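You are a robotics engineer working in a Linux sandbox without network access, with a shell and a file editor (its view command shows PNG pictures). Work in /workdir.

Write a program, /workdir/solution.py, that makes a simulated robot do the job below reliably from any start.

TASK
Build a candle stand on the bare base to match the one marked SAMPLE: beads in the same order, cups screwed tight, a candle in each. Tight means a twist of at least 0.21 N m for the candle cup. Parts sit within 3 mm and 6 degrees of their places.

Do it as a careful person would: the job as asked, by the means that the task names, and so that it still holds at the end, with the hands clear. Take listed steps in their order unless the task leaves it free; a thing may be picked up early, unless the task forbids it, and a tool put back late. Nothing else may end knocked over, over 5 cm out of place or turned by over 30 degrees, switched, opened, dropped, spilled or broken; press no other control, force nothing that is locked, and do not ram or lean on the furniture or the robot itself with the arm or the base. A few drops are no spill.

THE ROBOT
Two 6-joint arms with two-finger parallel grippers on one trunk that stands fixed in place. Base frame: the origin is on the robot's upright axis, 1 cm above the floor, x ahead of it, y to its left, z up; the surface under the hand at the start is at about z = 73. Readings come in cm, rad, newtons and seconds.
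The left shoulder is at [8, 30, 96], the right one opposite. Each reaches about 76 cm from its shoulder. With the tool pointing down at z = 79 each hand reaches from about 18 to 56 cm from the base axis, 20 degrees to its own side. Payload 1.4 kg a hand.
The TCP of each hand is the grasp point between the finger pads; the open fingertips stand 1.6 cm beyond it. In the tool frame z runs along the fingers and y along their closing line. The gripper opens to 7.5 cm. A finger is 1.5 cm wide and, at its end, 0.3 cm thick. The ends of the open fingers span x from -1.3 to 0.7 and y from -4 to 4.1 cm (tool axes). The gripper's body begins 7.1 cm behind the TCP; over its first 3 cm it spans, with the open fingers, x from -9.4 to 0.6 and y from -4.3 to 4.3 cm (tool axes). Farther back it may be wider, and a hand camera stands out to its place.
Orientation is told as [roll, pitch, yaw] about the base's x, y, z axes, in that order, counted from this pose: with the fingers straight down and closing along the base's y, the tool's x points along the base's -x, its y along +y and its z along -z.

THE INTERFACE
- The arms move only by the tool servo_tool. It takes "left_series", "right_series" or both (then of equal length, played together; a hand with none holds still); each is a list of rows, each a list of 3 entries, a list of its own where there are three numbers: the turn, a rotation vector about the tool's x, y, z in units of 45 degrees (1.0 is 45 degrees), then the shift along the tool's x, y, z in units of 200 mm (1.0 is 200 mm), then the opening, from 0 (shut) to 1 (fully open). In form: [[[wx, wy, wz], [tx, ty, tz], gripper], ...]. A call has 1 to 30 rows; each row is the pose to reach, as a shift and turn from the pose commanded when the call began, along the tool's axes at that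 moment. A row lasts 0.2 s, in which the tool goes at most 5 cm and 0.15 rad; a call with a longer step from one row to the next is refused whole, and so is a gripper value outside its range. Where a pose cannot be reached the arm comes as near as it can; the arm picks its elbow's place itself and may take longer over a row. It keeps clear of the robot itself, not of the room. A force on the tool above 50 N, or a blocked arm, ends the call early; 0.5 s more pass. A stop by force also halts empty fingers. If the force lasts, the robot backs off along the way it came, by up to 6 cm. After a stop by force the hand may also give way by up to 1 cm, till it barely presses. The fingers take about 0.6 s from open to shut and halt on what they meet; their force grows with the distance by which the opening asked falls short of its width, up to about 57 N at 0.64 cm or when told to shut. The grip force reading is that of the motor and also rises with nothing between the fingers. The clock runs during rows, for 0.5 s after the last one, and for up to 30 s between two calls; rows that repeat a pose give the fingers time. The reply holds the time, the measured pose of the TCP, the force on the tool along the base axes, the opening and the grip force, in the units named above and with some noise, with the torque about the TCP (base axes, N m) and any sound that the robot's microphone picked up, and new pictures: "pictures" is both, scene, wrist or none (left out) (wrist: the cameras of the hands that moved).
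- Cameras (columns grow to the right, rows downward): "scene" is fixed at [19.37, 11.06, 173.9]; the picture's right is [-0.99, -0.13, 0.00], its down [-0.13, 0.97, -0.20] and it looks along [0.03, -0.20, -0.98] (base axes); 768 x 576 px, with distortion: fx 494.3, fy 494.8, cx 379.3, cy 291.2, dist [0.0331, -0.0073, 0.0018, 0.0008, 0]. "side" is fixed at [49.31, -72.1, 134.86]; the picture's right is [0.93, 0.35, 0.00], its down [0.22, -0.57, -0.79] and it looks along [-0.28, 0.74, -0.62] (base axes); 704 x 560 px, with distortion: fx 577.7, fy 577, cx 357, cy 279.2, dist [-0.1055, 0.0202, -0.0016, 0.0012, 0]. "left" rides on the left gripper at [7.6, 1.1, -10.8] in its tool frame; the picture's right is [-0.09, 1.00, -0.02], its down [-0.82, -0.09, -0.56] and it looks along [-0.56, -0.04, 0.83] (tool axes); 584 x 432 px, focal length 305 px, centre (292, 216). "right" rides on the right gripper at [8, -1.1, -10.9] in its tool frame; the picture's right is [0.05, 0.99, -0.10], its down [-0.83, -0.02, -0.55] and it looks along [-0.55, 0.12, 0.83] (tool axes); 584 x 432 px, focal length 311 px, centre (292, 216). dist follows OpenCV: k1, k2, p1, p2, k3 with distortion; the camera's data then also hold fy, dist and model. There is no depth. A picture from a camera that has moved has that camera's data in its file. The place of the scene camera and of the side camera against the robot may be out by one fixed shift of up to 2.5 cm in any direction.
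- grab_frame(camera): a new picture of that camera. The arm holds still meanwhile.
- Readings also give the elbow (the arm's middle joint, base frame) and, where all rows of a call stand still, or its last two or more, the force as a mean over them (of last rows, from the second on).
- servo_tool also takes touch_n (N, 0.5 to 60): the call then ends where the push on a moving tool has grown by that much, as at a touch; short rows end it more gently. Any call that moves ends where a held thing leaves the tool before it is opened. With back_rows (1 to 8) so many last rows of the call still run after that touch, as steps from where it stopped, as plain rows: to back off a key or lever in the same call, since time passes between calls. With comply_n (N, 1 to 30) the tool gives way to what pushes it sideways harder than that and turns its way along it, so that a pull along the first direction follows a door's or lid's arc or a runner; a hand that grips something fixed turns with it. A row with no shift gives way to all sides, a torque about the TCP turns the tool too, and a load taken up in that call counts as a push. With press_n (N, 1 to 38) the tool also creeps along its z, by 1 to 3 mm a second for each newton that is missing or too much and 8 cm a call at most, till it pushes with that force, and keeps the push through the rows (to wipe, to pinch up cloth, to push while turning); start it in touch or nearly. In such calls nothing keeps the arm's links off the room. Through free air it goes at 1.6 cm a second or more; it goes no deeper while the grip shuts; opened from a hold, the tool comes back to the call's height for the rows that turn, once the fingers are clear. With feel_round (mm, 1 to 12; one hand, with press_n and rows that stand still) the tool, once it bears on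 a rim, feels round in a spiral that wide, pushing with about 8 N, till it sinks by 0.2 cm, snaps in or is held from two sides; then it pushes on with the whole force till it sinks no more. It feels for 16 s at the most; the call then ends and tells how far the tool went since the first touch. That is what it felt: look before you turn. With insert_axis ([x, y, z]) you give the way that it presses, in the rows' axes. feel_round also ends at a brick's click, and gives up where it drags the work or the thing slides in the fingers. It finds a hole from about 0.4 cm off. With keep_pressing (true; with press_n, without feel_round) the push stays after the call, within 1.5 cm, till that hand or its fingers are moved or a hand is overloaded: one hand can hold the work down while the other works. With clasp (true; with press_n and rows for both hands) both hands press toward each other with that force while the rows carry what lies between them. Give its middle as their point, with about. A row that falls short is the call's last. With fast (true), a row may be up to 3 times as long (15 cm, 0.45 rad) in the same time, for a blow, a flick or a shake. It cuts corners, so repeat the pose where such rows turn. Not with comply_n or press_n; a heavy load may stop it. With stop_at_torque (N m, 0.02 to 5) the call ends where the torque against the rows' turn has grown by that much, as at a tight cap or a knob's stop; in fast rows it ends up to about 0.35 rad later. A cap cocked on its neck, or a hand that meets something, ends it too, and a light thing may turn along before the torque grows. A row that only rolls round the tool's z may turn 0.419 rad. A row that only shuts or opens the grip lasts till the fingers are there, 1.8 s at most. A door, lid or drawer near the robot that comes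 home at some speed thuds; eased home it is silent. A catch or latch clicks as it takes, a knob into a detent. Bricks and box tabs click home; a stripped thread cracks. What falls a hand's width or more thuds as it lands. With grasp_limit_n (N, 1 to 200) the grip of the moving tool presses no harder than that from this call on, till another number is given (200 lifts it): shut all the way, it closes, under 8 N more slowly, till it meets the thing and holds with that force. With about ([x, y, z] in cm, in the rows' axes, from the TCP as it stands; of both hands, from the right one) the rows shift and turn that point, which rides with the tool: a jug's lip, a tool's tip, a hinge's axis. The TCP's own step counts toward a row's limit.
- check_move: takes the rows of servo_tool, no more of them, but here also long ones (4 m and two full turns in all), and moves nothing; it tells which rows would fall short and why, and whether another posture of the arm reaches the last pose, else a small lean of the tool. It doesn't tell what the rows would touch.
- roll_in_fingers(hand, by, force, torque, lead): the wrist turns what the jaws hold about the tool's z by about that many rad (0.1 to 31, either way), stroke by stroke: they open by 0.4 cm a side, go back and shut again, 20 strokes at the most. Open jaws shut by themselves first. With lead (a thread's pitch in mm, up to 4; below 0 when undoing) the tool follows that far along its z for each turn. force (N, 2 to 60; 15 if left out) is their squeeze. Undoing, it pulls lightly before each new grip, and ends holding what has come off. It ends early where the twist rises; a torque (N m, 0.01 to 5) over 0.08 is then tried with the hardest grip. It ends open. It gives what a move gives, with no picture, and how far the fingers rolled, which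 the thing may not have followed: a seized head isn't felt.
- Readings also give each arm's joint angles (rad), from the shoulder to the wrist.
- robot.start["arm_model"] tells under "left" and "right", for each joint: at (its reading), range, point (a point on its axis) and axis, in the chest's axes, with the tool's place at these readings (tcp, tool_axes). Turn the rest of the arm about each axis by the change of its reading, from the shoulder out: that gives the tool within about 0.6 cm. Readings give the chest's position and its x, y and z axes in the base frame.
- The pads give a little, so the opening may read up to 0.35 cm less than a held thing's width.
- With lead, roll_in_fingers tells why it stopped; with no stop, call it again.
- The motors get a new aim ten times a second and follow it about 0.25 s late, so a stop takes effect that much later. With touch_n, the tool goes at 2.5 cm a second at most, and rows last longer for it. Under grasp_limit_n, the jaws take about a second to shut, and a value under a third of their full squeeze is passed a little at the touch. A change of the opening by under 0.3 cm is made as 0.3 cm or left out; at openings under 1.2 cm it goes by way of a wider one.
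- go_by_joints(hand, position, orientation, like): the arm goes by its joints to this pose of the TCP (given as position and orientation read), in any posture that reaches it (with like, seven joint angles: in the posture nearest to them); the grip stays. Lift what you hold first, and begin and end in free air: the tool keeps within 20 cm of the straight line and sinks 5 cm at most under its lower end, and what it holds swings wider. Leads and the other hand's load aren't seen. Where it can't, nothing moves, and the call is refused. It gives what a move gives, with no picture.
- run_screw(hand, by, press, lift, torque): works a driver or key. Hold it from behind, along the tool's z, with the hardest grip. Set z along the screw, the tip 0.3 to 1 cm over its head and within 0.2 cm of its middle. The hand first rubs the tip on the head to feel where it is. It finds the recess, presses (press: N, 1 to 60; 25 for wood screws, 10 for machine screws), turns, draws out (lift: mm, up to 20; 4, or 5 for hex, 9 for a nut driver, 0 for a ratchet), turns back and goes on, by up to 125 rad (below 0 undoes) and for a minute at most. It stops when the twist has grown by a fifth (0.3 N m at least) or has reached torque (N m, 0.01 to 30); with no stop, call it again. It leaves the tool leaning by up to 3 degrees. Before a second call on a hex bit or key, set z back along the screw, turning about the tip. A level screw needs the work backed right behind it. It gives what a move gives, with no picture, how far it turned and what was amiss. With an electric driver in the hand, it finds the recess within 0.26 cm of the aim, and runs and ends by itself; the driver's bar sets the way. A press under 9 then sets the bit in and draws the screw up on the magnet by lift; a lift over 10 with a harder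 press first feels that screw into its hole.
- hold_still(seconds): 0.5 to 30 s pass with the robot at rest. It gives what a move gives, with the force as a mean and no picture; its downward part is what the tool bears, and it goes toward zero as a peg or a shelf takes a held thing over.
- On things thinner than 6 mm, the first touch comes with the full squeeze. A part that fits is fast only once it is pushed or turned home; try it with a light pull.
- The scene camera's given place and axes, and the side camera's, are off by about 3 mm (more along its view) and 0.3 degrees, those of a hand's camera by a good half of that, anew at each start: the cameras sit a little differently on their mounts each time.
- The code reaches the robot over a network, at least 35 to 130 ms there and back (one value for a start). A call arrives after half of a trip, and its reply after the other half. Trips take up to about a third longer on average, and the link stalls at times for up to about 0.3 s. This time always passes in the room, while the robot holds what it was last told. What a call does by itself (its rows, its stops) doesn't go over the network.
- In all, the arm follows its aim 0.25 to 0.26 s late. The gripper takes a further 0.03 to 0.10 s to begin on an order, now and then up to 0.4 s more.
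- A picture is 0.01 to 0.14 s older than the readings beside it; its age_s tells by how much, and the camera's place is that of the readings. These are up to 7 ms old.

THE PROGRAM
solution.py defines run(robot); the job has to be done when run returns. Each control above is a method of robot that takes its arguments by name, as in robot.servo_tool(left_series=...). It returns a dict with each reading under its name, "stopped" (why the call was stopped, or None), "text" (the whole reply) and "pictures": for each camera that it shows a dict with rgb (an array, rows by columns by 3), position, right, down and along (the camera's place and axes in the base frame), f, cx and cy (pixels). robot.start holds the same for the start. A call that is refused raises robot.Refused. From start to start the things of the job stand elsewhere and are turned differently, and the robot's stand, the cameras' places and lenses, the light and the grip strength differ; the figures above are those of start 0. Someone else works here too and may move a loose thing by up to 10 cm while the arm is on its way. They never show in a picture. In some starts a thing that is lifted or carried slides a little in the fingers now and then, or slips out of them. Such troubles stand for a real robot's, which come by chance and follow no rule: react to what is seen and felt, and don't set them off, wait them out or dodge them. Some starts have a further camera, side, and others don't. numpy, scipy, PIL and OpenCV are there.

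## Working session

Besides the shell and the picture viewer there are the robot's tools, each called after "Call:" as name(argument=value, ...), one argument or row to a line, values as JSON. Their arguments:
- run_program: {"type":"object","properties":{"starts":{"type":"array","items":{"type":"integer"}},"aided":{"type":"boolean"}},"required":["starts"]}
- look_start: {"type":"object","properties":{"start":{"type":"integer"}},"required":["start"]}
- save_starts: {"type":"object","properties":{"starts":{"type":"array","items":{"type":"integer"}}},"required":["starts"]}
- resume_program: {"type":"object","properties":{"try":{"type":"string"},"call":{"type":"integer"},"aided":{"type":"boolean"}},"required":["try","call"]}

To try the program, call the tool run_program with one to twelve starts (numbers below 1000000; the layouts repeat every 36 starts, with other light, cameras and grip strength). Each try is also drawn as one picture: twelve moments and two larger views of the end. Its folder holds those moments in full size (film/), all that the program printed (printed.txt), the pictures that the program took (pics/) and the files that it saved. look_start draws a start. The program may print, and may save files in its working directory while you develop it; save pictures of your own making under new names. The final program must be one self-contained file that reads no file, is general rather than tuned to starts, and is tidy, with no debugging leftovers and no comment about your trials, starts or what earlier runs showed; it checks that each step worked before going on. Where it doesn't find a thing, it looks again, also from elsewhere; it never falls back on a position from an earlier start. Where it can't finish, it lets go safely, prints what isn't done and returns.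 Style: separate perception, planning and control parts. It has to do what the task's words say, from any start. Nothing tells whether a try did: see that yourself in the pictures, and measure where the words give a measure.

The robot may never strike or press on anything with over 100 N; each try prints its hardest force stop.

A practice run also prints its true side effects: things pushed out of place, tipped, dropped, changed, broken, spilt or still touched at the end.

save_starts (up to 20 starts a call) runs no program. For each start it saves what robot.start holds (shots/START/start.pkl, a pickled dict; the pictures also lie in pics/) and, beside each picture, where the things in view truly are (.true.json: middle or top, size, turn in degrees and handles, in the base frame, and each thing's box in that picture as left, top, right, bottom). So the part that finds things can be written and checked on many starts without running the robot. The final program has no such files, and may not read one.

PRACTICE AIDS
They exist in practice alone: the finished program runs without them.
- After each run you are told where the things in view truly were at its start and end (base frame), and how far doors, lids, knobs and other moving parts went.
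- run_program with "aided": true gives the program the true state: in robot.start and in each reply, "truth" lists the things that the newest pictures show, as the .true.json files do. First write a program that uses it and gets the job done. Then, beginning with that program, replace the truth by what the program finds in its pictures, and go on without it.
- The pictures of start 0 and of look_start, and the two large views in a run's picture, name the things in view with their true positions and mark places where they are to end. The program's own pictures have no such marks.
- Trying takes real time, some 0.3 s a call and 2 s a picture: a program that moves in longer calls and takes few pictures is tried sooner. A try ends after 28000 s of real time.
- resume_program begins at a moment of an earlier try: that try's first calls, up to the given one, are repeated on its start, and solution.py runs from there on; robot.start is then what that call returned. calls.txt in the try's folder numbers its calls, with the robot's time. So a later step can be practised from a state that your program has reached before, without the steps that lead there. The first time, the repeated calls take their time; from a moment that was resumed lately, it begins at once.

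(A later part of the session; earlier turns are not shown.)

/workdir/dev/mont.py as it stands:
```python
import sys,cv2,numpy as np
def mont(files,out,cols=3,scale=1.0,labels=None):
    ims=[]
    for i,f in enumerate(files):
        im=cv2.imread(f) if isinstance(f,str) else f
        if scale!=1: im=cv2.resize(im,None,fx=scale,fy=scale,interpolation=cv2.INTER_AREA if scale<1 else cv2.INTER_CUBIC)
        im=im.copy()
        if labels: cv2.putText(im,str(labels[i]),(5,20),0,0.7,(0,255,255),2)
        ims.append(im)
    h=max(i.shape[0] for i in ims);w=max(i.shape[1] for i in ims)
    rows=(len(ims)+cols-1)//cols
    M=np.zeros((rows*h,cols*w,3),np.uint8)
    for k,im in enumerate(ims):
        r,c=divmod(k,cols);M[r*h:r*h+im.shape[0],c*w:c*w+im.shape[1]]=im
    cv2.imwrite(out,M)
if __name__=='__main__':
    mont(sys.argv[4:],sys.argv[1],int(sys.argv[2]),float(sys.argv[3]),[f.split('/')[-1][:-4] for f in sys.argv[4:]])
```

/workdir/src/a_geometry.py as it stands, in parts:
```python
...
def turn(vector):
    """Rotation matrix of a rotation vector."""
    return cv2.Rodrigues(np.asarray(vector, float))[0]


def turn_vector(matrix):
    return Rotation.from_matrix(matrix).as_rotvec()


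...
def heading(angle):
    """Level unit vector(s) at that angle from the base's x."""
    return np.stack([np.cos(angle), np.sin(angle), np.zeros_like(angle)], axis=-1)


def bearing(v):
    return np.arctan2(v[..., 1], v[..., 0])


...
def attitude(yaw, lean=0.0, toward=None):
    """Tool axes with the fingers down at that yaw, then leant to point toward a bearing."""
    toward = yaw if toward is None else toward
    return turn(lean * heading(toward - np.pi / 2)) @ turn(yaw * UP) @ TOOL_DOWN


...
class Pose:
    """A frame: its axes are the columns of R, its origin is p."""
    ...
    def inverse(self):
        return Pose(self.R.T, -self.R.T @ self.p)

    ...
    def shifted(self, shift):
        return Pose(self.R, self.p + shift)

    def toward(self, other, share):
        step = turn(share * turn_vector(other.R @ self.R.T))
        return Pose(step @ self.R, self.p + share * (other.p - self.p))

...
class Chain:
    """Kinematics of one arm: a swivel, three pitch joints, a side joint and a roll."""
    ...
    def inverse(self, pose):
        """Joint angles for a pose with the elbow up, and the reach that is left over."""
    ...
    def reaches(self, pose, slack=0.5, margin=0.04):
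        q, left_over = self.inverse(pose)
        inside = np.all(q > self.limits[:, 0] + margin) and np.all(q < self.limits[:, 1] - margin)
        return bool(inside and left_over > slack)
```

```bash
cd /workdir; cat > src/f_motion.py <<'E'
# ======================================================================================
# Control
# ======================================================================================


class Setback(Exception):
    """A step did not work out."""


class Body:
    """The robot's controls and its latest readings. Poses are as the motors tell them."""

    MOST_ROWS = 30

    def __init__(self, robot):
        self.robot = robot
        self.reading = dict(robot.start)
        chest = Pose(np.array(self.reading["chest axes"]).T, np.array(self.reading["chest position"]))
        self.chains = {hand: Chain(robot.start["arm_model"][hand], chest) for hand in HANDS}
        self.command = {hand: self.pose(hand) for hand in HANDS}
        self.opening = {hand: self.width(hand) for hand in HANDS}

    def pose(self, hand):
        axes = Rotation.from_euler("xyz", self.reading[f"{hand}_orientation"]).as_matrix()
        return Pose(axes @ TOOL_DOWN, np.array(self.reading[f"{hand}_position"], float))

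    def joints(self, hand):
        return np.array(self.reading[f"{hand}_joint angles"])[JOINTS]

    def width(self, hand):
        return self.reading[f"{hand}_grip_width"]

    def twist(self, hand):
        """Torque on the tool about the vertical."""
        return self.reading[f"{hand}_wrist_torque"][2]

    def follow(self, hand, poses, opening=None, **options):
        """Commands one pose each 0.2 s. Returns why the robot stopped early, or None."""
        if opening is not None:
            self.opening[hand] = opening
        jaws = float(np.clip(self.opening[hand] / FULL_OPENING, 0, 1))
        for first in range(0, len(poses), self.MOST_ROWS):
            batch = poses[first:first + self.MOST_ROWS]
            steps = [self.command[hand].inverse() @ pose for pose in batch]
            rows = [[(turn_vector(step.R) / (45 * DEG)).tolist(), (step.p / 20).tolist(), jaws]
                    for step in steps]
            self.reading.update(self.robot.servo_tool(**{f"{hand}_series": rows}, **options))
            if self.reading["stopped"]:
                self.command[hand] = self.pose(hand)
                return self.reading["stopped"]
            self.command[hand] = batch[-1]
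        return None

    def picture(self, hand):
        return self.robot.grab_frame(camera=hand)["pictures"][hand]
E
cat > dev/harness.py <<'E'
import sys,os,glob,pickle,types,builtins,traceback,time
import numpy as np
np.set_printoptions(suppress=True,precision=2,linewidth=200)
def source(files=None):
    return '\n\n'.join(open(f).read() for f in (files or sorted(glob.glob('/workdir/src/*.py'))))
def load(save=None):
    m=types.ModuleType('S'); sys.modules['S']=m
    if save:
        open(save,'w').write(source()); exec(compile(open(save).read(),save,'exec'),m.__dict__)
    else:
        for f in sorted(glob.glob('/workdir/src/*.py')): exec(compile(open(f).read(),f,'exec'),m.__dict__)
    return m
_f=None
def P(*a):
    global _f
    if _f is None: _f=open('out.txt','w')
    builtins.print(*a,file=_f,flush=True)
def startno(): return int(os.getcwd().split('start')[-1].split('_')[0])
def slim(rep):
    rep=dict(rep); rep['pictures']={k:{a:b for a,b in v.items() if a!='rgb'} for k,v in (rep.get('pictures') or {}).items()}
    return rep
class Rec:
    """records calls; pictures are read back from pics/"""
    def __init__(s,robot):
        s._r=robot; s.start=robot.start; s.Refused=robot.Refused; s.n=0; s.last=robot.start
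        s._f=open('rec.pkl','wb'); pickle.dump(('start',{},slim(robot.start)),s._f); s._f.flush()
    def __getattr__(s,name):
        def call(**kw):
            s.n+=1
            try: rep=getattr(s._r,name)(**kw)
            except s.Refused as e:
                P('REFUSED',s.n,name,e); pickle.dump((name,kw,{'refused':str(e)}),s._f); raise
            pickle.dump((name,kw,slim(rep)),s._f); s._f.flush(); s.last={**s.last,**rep}
            extra=[l for l in rep.get('text','').split('\n') if l and not l.startswith(('left_','right_','chest','t:','pictures','picture'))]
            if name!='grab_frame' and (rep.get('stopped') or extra): P('  #%d'%s.n,'TEXT',str(extra)[:400])
            return rep
        return call
def read(run,pics=True):
    import cv2
    out=[];f=open(run+'/rec.pkl','rb')
    while True:
        try: out.append(pickle.load(f))
        except Exception: break
    class Pic(dict):
        def __missing__(s,k):
            if k=='rgb': return cv2.imread(s['file'])[...,::-1].copy()
            raise KeyError(k)
    for n,(name,kw,rep) in enumerate(out):
        for k in list(rep.get('pictures',{})): rep['pictures'][k]=Pic(rep['pictures'][k],file='%s/pics/%03d_%s.png'%(run,n,k))
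    return out
E
cat > solution.py <<'E'
import sys; sys.path.insert(0,'/workdir/dev')
from harness import *
S=load('built.py')
from S import *
def arc(ch,a,b,step=3.5,ang=.12):
    s=ch.shoulder*[1,1,0]
    def pol(p):
        az=bearing(p.p-s); Q=turn(-az*UP); return az,Pose(Q@p.R,Q@(p.p-s))
    (a0,A),(a1,B)=pol(a),pol(b)
    n=int(max(1,np.ceil(a.gap(b)[0]*1.1/step),np.ceil((abs(a1-a0)+A.gap(B)[1])/ang)))
    return [Pose(turn((a0+(a1-a0)*t)*UP),s)@A.toward(B,t) for t in np.arange(1,n+1)/n]
def run(robot):
    r=Rec(robot)
    try:
        b=Body(r)
        def polar(h,az,rho,z,lean=0,rel=0):
            sg=1 if h=='left' else -1; az=np.array(sg*az*DEG)
            return Pose(attitude(az+sg*rel*DEG,lean*DEG,az),b.chains[h].shoulder*[1,1,0]+rho*heading(az)+z*UP)
        def go(h,p,hold=0,**k):
            path=arc(b.chains[h],b.command[h],p,**k)
            if not all(b.chains[h].reaches(x) for x in path): P('unreachable',h,p.p)
            b.follow(h,path+[p]*hold)
        for h in HANDS:
            p=b.command[h]
            if p.p[2]<96: go(h,p.shifted((97-p.p[2])*UP))
        for h in HANDS:
            for v in [(5,22,0,0),(-25,23,0,-20),(-55,24,0,15),(-30,33,0,75),(-50,42,12,0),(-45,50,25,15),(-20,50,25,-15),(5,48,25,0),(10,40,10,-20),(-20,42,12,10),(0,33,0,-75),(0,22,0,0)]:
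                go(h,polar(h,v[0],v[1],97,v[2],v[3])); b.picture(h)
        b.picture('scene')
        if startno() in (0,1,2):
            h='left'; rng=np.random.default_rng(startno())
            for k in range(3):
                G=polar(h,rng.uniform(-40,0),rng.uniform(26,42),89,0,rng.uniform(-80,80))
                off=np.zeros(3); offr=np.zeros(3)
                for it in range(5):
                    C=Pose(turn(offr)@G.R,G.p+off)
                    ch=b.chains[h]; s=ch.shoulder*[1,1,0]; Q=turn(.02*UP)
                    A=Pose(Q@C.R,Q@(C.p-s)+s+2*UP)
                    if it==0: go(h,A)
                    b.follow(h,[A,A,C.shifted(1.5*UP),C.shifted(1*UP),C.shifted(.5*UP),C])
                    m=b.pose(h); e=G.p-m.p; er=turn_vector(G.R@m.R.T)
                    b.follow(h,[C.shifted(-.4*UP),C.shifted(-.8*UP)]); m2=b.pose(h)
                    P(k,it,'err',e,er/DEG,'then',m2.p-m.p)
                    off+=e
    except Exception: P(traceback.format_exc())
E
```

```text
(no output)
```

Call:
run_program(
  starts=[0,1,2],
  aided=true,
)

```text
start 0: the program ran to its end; ended at 119 s after 82 calls; force stops 0; side effects: none; picture: runs/009_start0/film.png
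truly, at the start (base frame, cm): bare stand base middle [33.8, -7.1, 78.6], turned -99.0 degrees; crystal bead middle [47.8, 12.1, 74.1], turned -46.0 degrees; pearl bead middle [23.2, 0.3, 74.1], turned -117.0 degrees; wax candle middle [18.6, -22.3, 76.4], turned -17.0 degrees; metal bead middle [35.8, 9.3, 74.1], turned 10.0 degrees; pearl bead middle [25.8, 12.9, 74.1], turned -120.0 degrees; crystal bead middle [22.9, -34.9, 74.1], turned -149.0 degrees; metal bead middle [53.8, -0.8, 74.1], turned 74.0 degrees; wax candle middle [24.7, -16.2, 76.4], turned -149.0 degrees; crystal bead middle [31.3, 11.8, 74.1], turned -114.0 degrees; pearl bead middle [35.1, 27.7, 74.1], turned -128.0 degrees; wax candle middle [48.6, -19.7, 76.4], turned -65.0 degrees; candle cup middle [37.0, -34.3, 74.4], turned 68.0 degrees; candle cup middle [56.3, 5.2, 74.4], turned 112.0 degrees; candle cup middle [39.5, 16.5, 74.4], turned -111.0 degrees; earring box middle [45.7, 44.2, 73.9], turned -86.0 degrees
truly, at the end (base frame, cm): bare stand base middle [33.8, -7.1, 78.6], turned -99.0 degrees; crystal bead middle [47.8, 12.1, 74.1], turned -46.0 degrees; pearl bead middle [23.2, 0.3, 74.1], turned -117.0 degrees; wax candle middle [18.6, -22.3, 76.4], turned -17.0 degrees; metal bead middle [35.8, 9.3, 74.1], turned 10.0 degrees; pearl bead middle [25.8, 12.9, 74.1], turned -120.0 degrees; crystal bead middle [22.9, -34.9, 74.1], turned -149.0 degrees; metal bead middle [53.8, -0.8, 74.1], turned 74.0 degrees; wax candle middle [24.7, -16.2, 76.4], turned -149.0 degrees; crystal bead middle [31.3, 11.8, 74.1], turned -114.0 degrees; pearl bead middle [35.1, 27.7, 74.1], turned -128.0 degrees; wax candle middle [48.6, -19.7, 76.4], turned -65.0 degrees; candle cup middle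 [37.0, -34.3, 74.4], turned 68.0 degrees; candle cup middle [56.3, 5.2, 74.4], turned 112.0 degrees; candle cup middle [39.5, 16.5, 74.4], turned -111.0 degrees; earring box middle [45.7, 44.2, 73.9], turned -86.0 degrees

start 1: the program ran to its end; ended at 60 s after 53 calls; force stops 0; side effects: none; picture: runs/009_start1/film.png
truly, at the start (base frame, cm): bare stand base middle [57.0, 13.7, 79.1], turned 110.0 degrees; crystal bead middle [40.1, 18.2, 74.9], turned -64.0 degrees; pearl bead middle [64.1, 18.3, 74.9], turned -168.0 degrees; wax candle middle [41.0, 1.3, 77.1], turned -136.0 degrees; metal bead middle [43.5, 32.7, 74.9], turned 10.0 degrees; pearl bead middle [30.5, 43.0, 74.9], turned -45.0 degrees; crystal bead middle [50.9, -11.7, 74.9], turned -1.0 degrees; metal bead middle [43.8, 41.6, 74.9], turned -94.0 degrees; wax candle middle [64.2, -8.0, 77.1], turned -15.0 degrees; crystal bead middle [48.2, 10.1, 74.9], turned 89.0 degrees; pearl bead middle [38.1, 28.9, 74.9], turned 60.0 degrees; wax candle middle [37.4, 5.6, 77.1], turned -87.0 degrees; candle cup middle [40.7, 48.7, 75.2], turned -70.0 degrees; candle cup middle [38.5, -18.0, 75.2], turned -70.0 degrees; candle cup middle [69.1, 10.5, 75.2], turned 163.0 degrees
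truly, at the end (base frame, cm): bare stand base middle [57.0, 13.7, 79.1], turned 110.0 degrees; crystal bead middle [40.1, 18.2, 74.9], turned -64.0 degrees; pearl bead middle [64.1, 18.3, 74.9], turned -168.0 degrees; wax candle middle [41.0, 1.3, 77.1], turned -136.0 degrees; metal bead middle [43.5, 32.7, 74.9], turned 10.0 degrees; pearl bead middle [30.5, 43.0, 74.9], turned -45.0 degrees; crystal bead middle [50.9, -11.7, 74.9], turned -1.0 degrees; metal bead middle [43.8, 41.6, 74.9], turned -94.0 degrees; wax candle middle [64.2, -8.0, 77.1], turned -15.0 degrees; crystal bead middle [48.2, 10.1, 74.9], turned 89.0 degrees; pearl bead middle [38.1, 28.9, 74.9], turned 60.0 degrees; wax candle middle [37.4, 5.6, 77.1], turned -87.0 degrees; candle cup middle [40.7, 48.7, 75.2], turned -70.0 degrees; candle cup middle [38.5, -18.0, 75.2], turned -70.0 degrees; candle cup middle [69.1, 10.5, 75.2], turned 163.0 degrees

start 2: the program ran to its end; ended at 111 s after 83 calls; force stops 0; side effects: none; picture: runs/009_start2/film.png
truly, at the start (base frame, cm): bare stand base middle [43.9, 9.7, 79.8], turned -69.0 degrees; crystal bead middle [52.6, 17.7, 75.4], turned 123.0 degrees; pearl bead middle [29.1, 28.1, 75.4], turned 140.0 degrees; wax candle middle [48.4, -15.0, 77.7], turned -36.0 degrees; metal bead middle [31.2, 18.0, 75.4], turned -25.0 degrees; pearl bead middle [30.6, 4.6, 75.4], turned -128.0 degrees; crystal bead middle [59.5, 33.4, 75.4], turned 18.0 degrees; metal bead middle [33.9, 33.4, 75.4], turned -46.0 degrees; wax candle middle [31.8, -12.6, 77.7], turned 9.0 degrees; crystal bead middle [22.9, 44.0, 75.4], turned -135.0 degrees; pearl bead middle [50.7, -8.8, 75.4], turned 62.0 degrees; wax candle middle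 [60.8, -2.0, 77.7], turned -152.0 degrees; candle cup middle [36.2, 24.8, 75.7], turned 103.0 degrees; candle cup middle [31.2, -1.2, 75.7], turned -106.0 degrees; candle cup middle [36.1, 2.8, 75.7], turned 117.0 degrees; earring box middle [28.0, 63.6, 76.7], turned -85.0 degrees
truly, at the end (base frame, cm): bare stand base middle [43.9, 9.7, 79.8], turned -69.0 degrees; crystal bead middle [52.6, 17.7, 75.4], turned 123.0 degrees; pearl bead middle [29.1, 28.1, 75.4], turned 140.0 degrees; wax candle middle [48.4, -15.0, 77.7], turned -36.0 degrees; metal bead middle [31.2, 18.0, 75.4], turned -25.0 degrees; pearl bead middle [30.6, 4.6, 75.4], turned -128.0 degrees; crystal bead middle [59.5, 33.4, 75.4], turned 18.0 degrees; metal bead middle [33.9, 33.4, 75.4], turned -46.0 degrees; wax candle middle [31.8, -12.6, 77.7], turned 9.0 degrees; crystal bead middle [22.9, 44.0, 75.4], turned -135.0 degrees; pearl bead middle [50.7, -8.8, 75.4], turned 62.0 degrees; wax candle middle [60.8, -2.0, 77.7], turned -152.0 degrees; candle cup middle [36.2, 24.8, 75.7], turned 103.0 degrees; candle cup middle [31.2, -1.2, 75.7], turned -106.0 degrees; candle cup middle [36.1, 2.8, 75.7], turned 117.0 degrees; sample candle stand middle [68.9, 19.8, 83.4], turned -90.0 degrees
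```

```bash
cd /workdir; cat runs/009_start{0,1,2}/out.txt | cut -c1-200; ls runs/009_start0/pics | head -30 | tr '\n' ' '
```

```text
  #1 TEXT ["left joints allow a turn about the tool's z of: [2.094, -2.094]"]
  #3 TEXT ["left joints allow a turn about the tool's z of: [1.745, -2.443]"]
  #5 TEXT ["left joints allow a turn about the tool's z of: [2.443, -1.92]"]
  #7 TEXT ["left joints allow a turn about the tool's z of: [3.491, -0.873]"]
  #9 TEXT ["left joints allow a turn about the tool's z of: [2.094, -2.094]"]
  #11 TEXT ["left joints allow a turn about the tool's z of: [2.269, -1.745]"]
  #13 TEXT ["left joints allow a turn about the tool's z of: [1.745, -2.269]"]
  #15 TEXT ["left joints allow a turn about the tool's z of: [2.094, -2.094]"]
  #17 TEXT ["left joints allow a turn about the tool's z of: [1.745, -2.443]"]
  #19 TEXT ["left joints allow a turn about the tool's z of: [2.269, -1.92]"]
  #21 TEXT ["left joints allow a turn about the tool's z of: [0.873, -3.491]"]
  #23 TEXT ["left joints allow a turn about the tool's z of: [2.094, -2.094]"]
  #25 TEXT ["right joints allow a turn about the tool's z of: [2.094, -2.094]"]
  #27 TEXT ["right joints allow a turn about the tool's z of: [2.443, -1.745]"]
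  #29 TEXT ["right joints allow a turn about the tool's z of: [1.92, -2.443]"]
  #31 TEXT ["right joints allow a turn about the tool's z of: [0.698, -3.491]"]
  #33 TEXT ["right joints allow a turn about the tool's z of: [2.094, -2.094]"]
  #35 TEXT ["right joints allow a turn about the tool's z of: [1.745, -2.269]"]
  #37 TEXT ["right joints allow a turn about the tool's z of: [2.269, -1.745]"]
  #39 TEXT ["right joints allow a turn about the tool's z of: [2.094, -2.094]"]
  #41 TEXT ["right joints allow a turn about the tool's z of: [2.443, -1.745]"]
  #43 TEXT ["right joints allow a turn about the tool's z of: [1.92, -2.269]"]
  #45 TEXT ["right joints allow a turn about the tool's z of: [3.491, -0.873]"]
  #47 TEXT ["right joints allow a turn about the tool's z of: [2.094, -2.094]"]
  #50 TEXT ["left joints allow a turn about the tool's z of: [0.873, -3.316]"]
  #51 TEXT ["left joints allow a turn about the tool's z of: [0.873, -3.316]"]
  #52 TEXT ["left joints allow a turn about the tool's z of: [0.873, -3.316]"]
0 0 err [-0.13 -0.04 -0.23] [ 0.22  0.12 -0.07] then [-0.01  0.05 -0.76]
  #53 TEXT ["left joints allow a turn about the tool's z of: [0.873, -3.316]"]
  #54 TEXT ["left joints allow a turn about the tool's z of: [0.873, -3.316]"]
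0 1 err [ 0.03 -0.   -0.02] [ 0.22  0.18 -0.25] then [ 0.05 -0.05 -0.76]
  #55 TEXT ["left joints allow a turn about the tool's z of: [0.873, -3.316]"]
  #56 TEXT ["left joints allow a turn about the tool's z of: [0.873, -3.316]"]
0 2 err [ 0.   -0.   -0.01] [ 0.17  0.12 -0.19] then [-0.05  0.   -0.79]
  #57 TEXT ["left joints allow a turn about the tool's z of: [0.873, -3.316]"]
  #58 TEXT ["left joints allow a turn about the tool's z of: [0.873, -3.316]"]
0 3 err [ 0.01  0.04 -0.03] [ 0.17  0.12 -0.19] then [-0.06  0.07 -0.85]
  #59 TEXT ["left joints allow a turn about the tool's z of: [0.873, -3.316]"]
  #60 TEXT ["left joints allow a turn about the tool's z of: [0.873, -3.316]"]
0 4 err [ 0.01 -0.02  0.02] [ 0.1   0.29 -0.07] then [ 0.01  0.02 -0.73]
  #61 TEXT ["left joints allow a turn about the tool's z of: [3.316, -0.873]"]
  #62 TEXT ["left joints allow a turn about the tool's z of: [3.316, -0.873]"]
  #63 TEXT ["left joints allow a turn about the tool's z of: [3.316, -0.873]"]
1 0 err [-0.11 -0.07 -0.27] [ 0.21 -0.02 -0.23] then [ 0.1   0.   -0.71]
  #64 TEXT ["left joints allow a turn about the tool's z of: [3.316, -0.873]"]
  #65 TEXT ["left joints allow a turn about the tool's z of: [3.316, -0.873]"]
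1 1 err [ 0.06  0.08 -0.08] [ 0.18  0.28 -0.11] then [-0.03 -0.02 -0.91]
  #66 TEXT ["left joints allow a turn about the tool's z of: [3.316, -0.873]"]
  #67 TEXT ["left joints allow a turn about the tool's z of: [3.316, -0.873]"]
1 2 err [-0.   -0.08  0.22] [ 0.1   0.18 -0.28] then [ 0.05  0.02 -0.59]
  #68 TEXT ["left joints allow a turn about the tool's z of: [3.316, -0.873]"]
  #69 TEXT ["left joints allow a turn about the tool's z of: [3.316, -0.873]"]
1 3 err [-0.1  -0.06 -0.09] [ 0.31  0.28 -0.28] then [ 0.06 -0.11 -0.66]
  #70 TEXT ["left joints allow a turn about the tool's z of: [3.316, -0.873]"]
  #71 TEXT ["left joints allow a turn about the tool's z of: [3.316, -0.873]"]
1 4 err [ 0.06  0.08 -0.15] [ 0.05  0.15 -0.17] then [-0.02  0.02 -0.8 ]
  #72 TEXT ["left joints allow a turn about the tool's z of: [2.269, -1.92]"]
  #73 TEXT ["left joints allow a turn about the tool's z of: [2.269, -1.92]"]
  #74 TEXT ["left joints allow a turn about the tool's z of: [2.269, -1.92]"]
2 0 err [-0.15 -0.12 -0.3 ] [ 0.06  0.4  -0.27] then [ 0.02 -0.03 -0.82]
  #75 TEXT ["left joints allow a turn about the tool's z of: [2.269, -1.92]"]
  #76 TEXT ["left joints allow a turn about the tool's z of: [2.269, -1.92]"]
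2 1 err [0.13 0.01 0.15] [ 0.    0.   -0.05] then [ 0.06 -0.04 -0.67]
  #77 TEXT ["left joints allow a turn about the tool's z of: [2.269, -1.92]"]
  #78 TEXT ["left joints allow a turn about the tool's z of: [2.269, -1.92]"]
2 2 err [-0.07  0.11 -0.25] [ 0.03  0.17 -0.27] then [-0.02  0.01 -0.84]
  #79 TEXT ["left joints allow a turn about the tool's z of: [2.269, -1.92]"]
  #80 TEXT ["left joints allow a turn about the tool's z of: [2.269, -1.92]"]
2 3 err [ 0.1  -0.    0.31] [ 0.1  -0.13 -0.16] then [ 0.17 -0.04 -0.51]
  #81 TEXT ["left joints allow a turn about the tool's z of: [2.269, -1.92]"]
  #82 TEXT ["left joints allow a turn about the tool's z of: [2.269, -1.92]"]
2 4 err [-0.12  0.03 -0.19] [ 0.06  0.4  -0.22] then [ 0.04  0.   -0.74]
  #1 TEXT ["left joints allow a turn about the tool's z of: [2.094, -2.094]"]
  #3 TEXT ["left joints allow a turn about the tool's z of: [1.745, -2.443]"]
  #5 TEXT ["left joints allow a turn about the tool's z of: [2.443, -1.92]"]
  #7 TEXT ['left hand out of reach, approached as far as the arm can: row 5 (row 5: the arm would meet the other arm; short by 1.2 cm and 0.122 rad)', "left joints allow a turn about the tool's z of: 
  #9 TEXT ['left hand out of reach, approached as far as the arm can: row 9 (row 9: the arm would meet the other arm; short by 0.5 cm and 0.052 rad)', "left joints allow a turn about the tool's z of: 
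  #11 TEXT ['left hand out of reach, approached as far as the arm can: row 3 (row 3: the arm would meet the other arm; short by 0.6 cm and 0.017 rad)', "left joints allow a turn about the tool's z of:
  #13 TEXT ['left hand out of reach, approached as far as the arm can: row 1 (row 1: the arm would meet the other arm; short by 2.7 cm and 0.035 rad)', "left joints allow a turn about the tool's z of:
  #15 TEXT ['left hand out of reach, approached as far as the arm can: row 1 (row 1: the arm would meet the other arm; short by 3.2 cm and 0.105 rad)', "left joints allow a turn about the tool's z of:
  #17 TEXT ["left joints allow a turn about the tool's z of: [1.745, -2.443]"]
  #19 TEXT ['left hand out of reach, approached as far as the arm can: row 3 (row 3: the arm would meet the other arm; short by 1.9 cm and 0.017 rad)', "left joints allow a turn about the tool's z of:
  #21 TEXT ["left joints allow a turn about the tool's z of: [0.349, -4.014]"]
  #23 TEXT ['left hand out of reach, approached as far as the arm can: row 11 (row 11: joint 4 at its end (1 is at the shoulder); short by 1.1 cm and 0.122 rad)', "left joints allow a turn about the t
  #25 TEXT ["right joints allow a turn about the tool's z of: [2.094, -2.094]"]
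  #27 TEXT ["right joints allow a turn about the tool's z of: [2.443, -1.745]"]
  #29 TEXT ["right joints allow a turn about the tool's z of: [1.92, -2.443]"]
  #31 TEXT ["right joints allow a turn about the tool's z of: [0.873, -3.491]"]
  #33 TEXT ["right joints allow a turn about the tool's z of: [2.094, -2.094]"]
  #35 TEXT ["right joints allow a turn about the tool's z of: [1.745, -2.269]"]
  #37 TEXT ["right joints allow a turn about the tool's z of: [2.269, -1.745]"]
  #39 TEXT ["right joints allow a turn about the tool's z of: [2.094, -2.094]"]
  #41 TEXT ["right joints allow a turn about the tool's z of: [2.443, -1.745]"]
  #43 TEXT ["right joints allow a turn about the tool's z of: [1.92, -2.269]"]
  #45 TEXT ["right joints allow a turn about the tool's z of: [3.491, -0.873]"]
  #47 TEXT ["right joints allow a turn about the tool's z of: [2.094, -2.094]"]
  #50 TEXT ["left joints allow a turn about the tool's z of: [0.698, -3.491]"]
  #51 TEXT ["left joints allow a turn about the tool's z of: [0.873, -3.491]"]
  #52 TEXT ["left joints allow a turn about the tool's z of: [0.873, -3.491]"]
0 0 err [31.98  7.49 -1.19] [-3.81 -9.14 70.79] then [-0.04  0.05 -0.72]
REFUSED 53 servo_tool row 1 steps farther than a row can; nothing moved
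Traceback (most recent call last):
  File "solution.py", line 40, in run
    b.follow(h,[A,A,C.shifted(1.5*UP),C.shifted(1*UP),C.shifted(.5*UP),C])
    ~~~~~~~~^^^^^^^^^^^^^^^^^^^^^^^^^^^^^^^^^^^^^^^^^^^^^^^^^^^^^^^^^^^^^^
  File "built.py", line 210, in follow
    self.reading.update(self.robot.servo_tool(**{f"{hand}_series": rows}, **options))
                        ~~~~~~~~~~~~~~~~~~~~~^^^^^^^^^^^^^^^^^^^^^^^^^^^^^^^^^^^^^^^
  File "/workdir/dev/harness.py", line 30, in call
    try: rep=getattr(s._r,name)(**kw)
             ~~~~~~~~~~~~~~~~~~^^^^^^
Refused: row 1 steps farther than a row can; nothing moved

  #1 TEXT ["right joints allow a turn about the tool's z of: [2.094, -2.094]"]
  #2 TEXT ["left joints allow a turn about the tool's z of: [2.094, -2.094]"]
  #4 TEXT ["left joints allow a turn about the tool's z of: [1.745, -2.443]"]
  #6 TEXT ["left joints allow a turn about the tool's z of: [2.443, -1.92]"]
  #8 TEXT ["left joints allow a turn about the tool's z of: [3.491, -0.873]"]
  #10 TEXT ["left joints allow a turn about the tool's z of: [2.094, -2.094]"]
  #12 TEXT ["left joints allow a turn about the tool's z of: [2.269, -1.745]"]
  #14 TEXT ["left joints allow a turn about the tool's z of: [1.745, -2.269]"]
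  #16 TEXT ["left joints allow a turn about the tool's z of: [2.094, -2.094]"]
  #18 TEXT ["left joints allow a turn about the tool's z of: [1.745, -2.443]"]
  #20 TEXT ["left joints allow a turn about the tool's z of: [2.269, -1.92]"]
  #22 TEXT ["left joints allow a turn about the tool's z of: [0.698, -3.491]"]
  #24 TEXT ["left joints allow a turn about the tool's z of: [2.094, -2.094]"]
  #26 TEXT ["right joints allow a turn about the tool's z of: [2.094, -2.094]"]
  #28 TEXT ["right joints allow a turn about the tool's z of: [2.443, -1.745]"]
  #30 TEXT ["right joints allow a turn about the tool's z of: [1.92, -2.443]"]
  #32 TEXT ["right joints allow a turn about the tool's z of: [0.873, -3.491]"]
  #34 TEXT ["right joints allow a turn about the tool's z of: [2.094, -2.094]"]
  #36 TEXT ["right joints allow a turn about the tool's z of: [1.745, -2.269]"]
  #38 TEXT ["right joints allow a turn about the tool's z of: [2.269, -1.745]"]
  #40 TEXT ["right joints allow a turn about the tool's z of: [2.094, -2.094]"]
  #42 TEXT ["right joints allow a turn about the tool's z of: [2.443, -1.745]"]
  #44 TEXT ["right joints allow a turn about the tool's z of: [1.92, -2.269]"]
  #46 TEXT ["right joints allow a turn about the tool's z of: [3.316, -0.873]"]
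  #48 TEXT ["right joints allow a turn about the tool's z of: [2.094, -2.094]"]
  #51 TEXT ["left joints allow a turn about the tool's z of: [2.967, -1.222]"]
  #52 TEXT ["left joints allow a turn about the tool's z of: [2.967, -1.222]"]
  #53 TEXT ["left joints allow a turn about the tool's z of: [2.967, -1.222]"]
0 0 err [-0.13  0.08 -0.13] [ 0.12  0.17 -0.06] then [-0.01  0.02 -0.8 ]
  #54 TEXT ["left joints allow a turn about the tool's z of: [2.967, -1.222]"]
  #55 TEXT ["left joints allow a turn about the tool's z of: [2.967, -1.222]"]
0 1 err [ 0.05 -0.2  -0.08] [ 0.07  0.15 -0.17] then [ 0.02  0.   -0.85]
  #56 TEXT ["left joints allow a turn about the tool's z of: [2.967, -1.222]"]
  #57 TEXT ["left joints allow a turn about the tool's z of: [2.967, -1.222]"]
0 2 err [ 0.01 -0.02 -0.01] [0.17 0.19 0.06] then [-0.05  0.03 -0.8 ]
  #58 TEXT ["left joints allow a turn about the tool's z of: [2.967, -1.222]"]
  #59 TEXT ["left joints allow a turn about the tool's z of: [2.967, -1.222]"]
0 3 err [ 0.08  0.19 -0.15] [ 0.11  0.04 -0.17] then [ 0.08  0.04 -0.85]
  #60 TEXT ["left joints allow a turn about the tool's z of: [2.967, -1.222]"]
  #61 TEXT ["left joints allow a turn about the tool's z of: [2.967, -1.222]"]
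0 4 err [-0.07 -0.04  0.14] [ 0.21  0.26 -0.06] then [ 0.03 -0.03 -0.75]
  #62 TEXT ["left joints allow a turn about the tool's z of: [2.793, -1.396]"]
  #63 TEXT ["left joints allow a turn about the tool's z of: [2.793, -1.396]"]
  #64 TEXT ["left joints allow a turn about the tool's z of: [2.793, -1.396]"]
1 0 err [-0.08  0.   -0.38] [ 0.4   0.29 -0.27] then [ 0.1  -0.11 -0.84]
  #65 TEXT ["left joints allow a turn about the tool's z of: [2.793, -1.396]"]
  #66 TEXT ["left joints allow a turn about the tool's z of: [2.793, -1.396]"]
1 1 err [-0.03  0.01  0.24] [ 0.17  0.   -0.33] then [-0.01  0.04 -0.69]
  #67 TEXT ["left joints allow a turn about the tool's z of: [2.793, -1.396]"]
  #68 TEXT ["left joints allow a turn about the tool's z of: [2.793, -1.396]"]
1 2 err [-0.05  0.02 -0.2 ] [ 0.34  0.12 -0.15] then [-0.02  0.05 -0.84]
  #69 TEXT ["left joints allow a turn about the tool's z of: [2.793, -1.396]"]
  #70 TEXT ["left joints allow a turn about the tool's z of: [2.793, -1.396]"]
1 3 err [ 0.14 -0.05  0.08] [ 0.34  0.17 -0.21] then [ 0.03 -0.01 -0.86]
  #71 TEXT ["left joints allow a turn about the tool's z of: [2.793, -1.396]"]
  #72 TEXT ["left joints allow a turn about the tool's z of: [2.793, -1.396]"]
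1 4 err [-0.17 -0.07 -0.01] [ 0.29  0.12 -0.15] then [-0.07 -0.01 -0.81]
  #73 TEXT ["left joints allow a turn about the tool's z of: [1.571, -2.793]"]
  #74 TEXT ["left joints allow a turn about the tool's z of: [1.571, -2.793]"]
  #75 TEXT ["left joints allow a turn about the tool's z of: [1.571, -2.793]"]
2 0 err [ 0.02 -0.07 -0.17] [ 0.1  -0.09 -0.08] then [ 0.11 -0.12 -0.79]
  #76 TEXT ["left joints allow a turn about the tool's z of: [1.571, -2.793]"]
  #77 TEXT ["left joints allow a turn about the tool's z of: [1.571, -2.793]"]
2 1 err [0.03 0.06 0.01] [ 0.26 -0.02 -0.25] then [ 0.08 -0.07 -0.75]
  #78 TEXT ["left joints allow a turn about the tool's z of: [1.571, -2.793]"]
  #79 TEXT ["left joints allow a turn about the tool's z of: [1.571, -2.793]"]
2 2 err [-0.17 -0.07 -0.06] [ 0.26 -0.02 -0.19] then [-0.03 -0.05 -0.86]
  #80 TEXT ["left joints allow a turn about the tool's z of: [1.571, -2.793]"]
  #81 TEXT ["left joints allow a turn about the tool's z of: [1.571, -2.793]"]
2 3 err [0.04 0.14 0.02] [0.27 0.1  0.04] then [-0.05  0.   -0.83]
  #82 TEXT ["left joints allow a turn about the tool's z of: [1.571, -2.793]"]
  #83 TEXT ["left joints allow a turn about the tool's z of: [1.571, -2.793]"]
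2 4 err [ 0.07 -0.01  0.08] [ 0.27  0.11 -0.08] then [ 0.05  0.   -0.72]
000_left.json 000_left.png 000_right.json 000_right.png 000_scene.json 000_scene.png 000_side.json 000_side.png 002_left.json 002_left.png 004_left.json 004_left.png 007_left.json 007_left.png 009_left.json 009_left.png 012_left.json 012_left.png 014_left.json 014_left.png 016_left.json 016_left.png 019_left.json 019_left.png 021_left.json 021_left.png 023_left.json 023_left.png 026_left.json 026_left.png 
```

```bash
cd /workdir; sed -i "s/if l and not l.startswith(('left_'/if l and 'joints allow' not in l and not l.startswith(('left_'/" dev/harness.py; cat > dev/t2.py <<'E'
import sys; sys.path.insert(0,'dev')
from harness import *
L=read('runs/009_start1')
r=L[7][2]; print({k:v for k,v in r.items() if not k.startswith(('left_','right_','chest')) and k not in('truth','text')})
print(L[8][2].keys(), L[8][2]['pictures']['left'])
for n in range(36):
    s=pickle.load(open(f'shots/{n}/start.pkl','rb'))
    o=np.abs(np.r_[s['left_orientation'],s['right_orientation']]).max()
    print(n,np.round(s['left_position']).astype(int),np.round(s['right_position']).astype(int),'' if o<.05 else (s['left_orientation'],s['right_orientation']),end=' | ')
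E
python3 dev/t2.py; python3 dev/mont.py view/a.png 4 0.75 $(ls runs/009_start0/pics/*_left.png | sed -n 2,13p)
```

```text
{'stopped': None, 't': 7.7, 'left hand out of reach, approached as far as the arm can': 'row 5 (row 5: the arm would meet the other arm; short by 1.2 cm and 0.122 rad)', "left joints allow a turn about the tool's z of": [0.0, -1.571], 'pictures': {}}
dict_keys(['stopped', 'text', 'taken', 'truth', 'pictures']) {'position': array([ 16.21,  13.34, 108.21]), 'right': array([0.27, 0.96, 0.02]), 'down': array([ 0.75, -0.22,  0.63]), 'along': array([ 0.61, -0.16, -0.78]), 'f': 351.6, 'cx': 292.0, 'cy': 216.0, 'age_s': 0.026, 'file': 'runs/009_start1/pics/008_left.png'}
0 [ 31  30 100] [ 27 -29 100]  | 1 [ 33  27 100] [ 27  -5 100]  | 2 [ 30  29 101] [ 40 -30  88]  | 3 [ 33  30 101] [ 40 -30  88]  | 4 [ 29  17 101] [ 26  -7 101]  | 5 [ 28  43 102] [ 30 -15  99]  | 6 [ 27  29 100] [ 40 -30  88]  | 7 [ 30  33 101] [ 40 -30  88]  | 8 [31 12 99] [ 30 -15  99]  | 9 [ 33  22 100] [ 28 -43 100]  | 10 [ 31  12 100] [ 25 -48 100]  | 11 [ 31  14 101] [ 27 -46 101]  | 12 [ 31  13 100] [ 27 -45 100]  | 13 [ 30  41 101] [ 33 -22 101]  | 14 [ 30  26 100] [ 27  -2 100]  | 15 [ 30  14 100] [ 26 -10 103]  | 16 [ 26   7 102] [ 25 -48 100]  | 17 [33 26 99] [27 -6 99]  | 18 [ 23  49 101] [ 26  -9 101]  | 19 [ 28  18 100] [ 27 -45 102]  | 20 [ 31  13 100] [ 26 -47 100]  | 21 [ 31  13 100] [ 27 -46 100]  | 22 [ 29  27 100] [ 30 -39 100]  | 23 [ 30  15 100] [ 28 -43 100]  | 24 [ 28  17 100] [ 27  -5 100]  | 25 [ 26  46 101] [ 25 -10 101]  | 26 [ 30  26 101] [ 30 -40 101]  | 27 [29 16 99] [ 26  -8 102]  | 28 [ 26   9 100] [ 28 -18 100]  | 29 [ 31  31 100] [ 30 -40 100]  | 30 [ 30  41 100] [ 28 -18 101]  | 31 [ 32  23 101] [ 26  -8 101]  | 32 [ 29  17 100] [ 26  -6 100]  | 33 [ 30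  15 103] [ 27 -45 100]  | 34 [ 30  14 101] [ 26  -8 101]  | 35 [ 30  15 102] [ 28 -44 101]  | 
```

View /workdir/view/a.png

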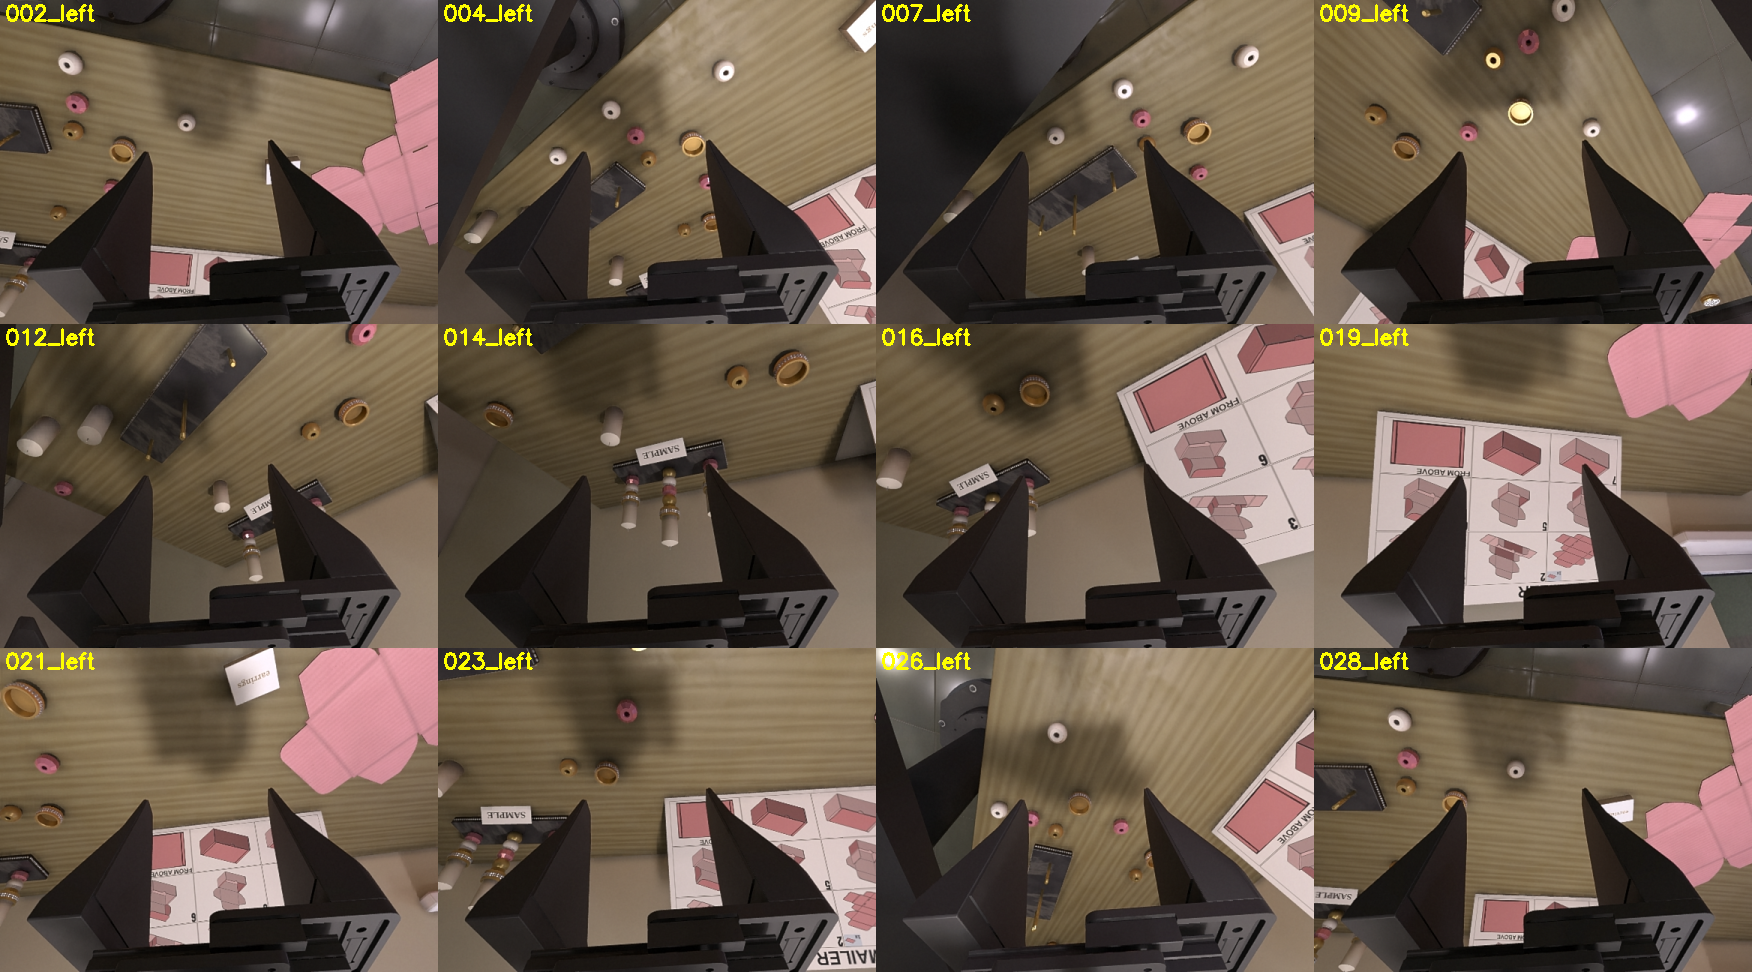

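```bash
cd /workdir; python3 - <<'E'
import re
s=open('src/f_motion.py').read()
s=s.replace('''            self.reading.update(self.robot.servo_tool(**{f"{hand}_series": rows}, **options))
            if self.reading["stopped"]:
                self.command[hand] = self.pose(hand)
                return self.reading["stopped"]
''','''            reply = self.robot.servo_tool(**{f"{hand}_series": rows}, **options)
            self.reading.update(reply)
            if reply["stopped"] or "out of reach" in reply["text"]:
                self.command[hand] = self.pose(hand)
                return reply["stopped"] or "the arm fell short"
''')
open('src/f_motion.py','w').write(s)
s=open('solution.py').read()
i=s.index("        for h in HANDS:\n            for v in")
s=s[:i]+'''        for h in HANDS: go(h,polar(h,30,24,99))
        for h in HANDS:
            for v in [(10,24,0,0),(-22,24,0,-20),(-52,26,0,15),(-35,33,0,70),(-48,38,10,0),(-32,42,18,10),(-8,42,18,-15),(12,37,8,-10),(-18,34,5,5),(0,32,0,-70),(30,24,0,0)]:
                go(h,polar(h,v[0],v[1],98,v[2],v[3]))
                if v[0]!=30: b.picture(h)
        b.picture('scene')
    except Exception: P(traceback.format_exc())
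'''
open('solution.py','w').write(s)
E
```

```text
(no output)
```

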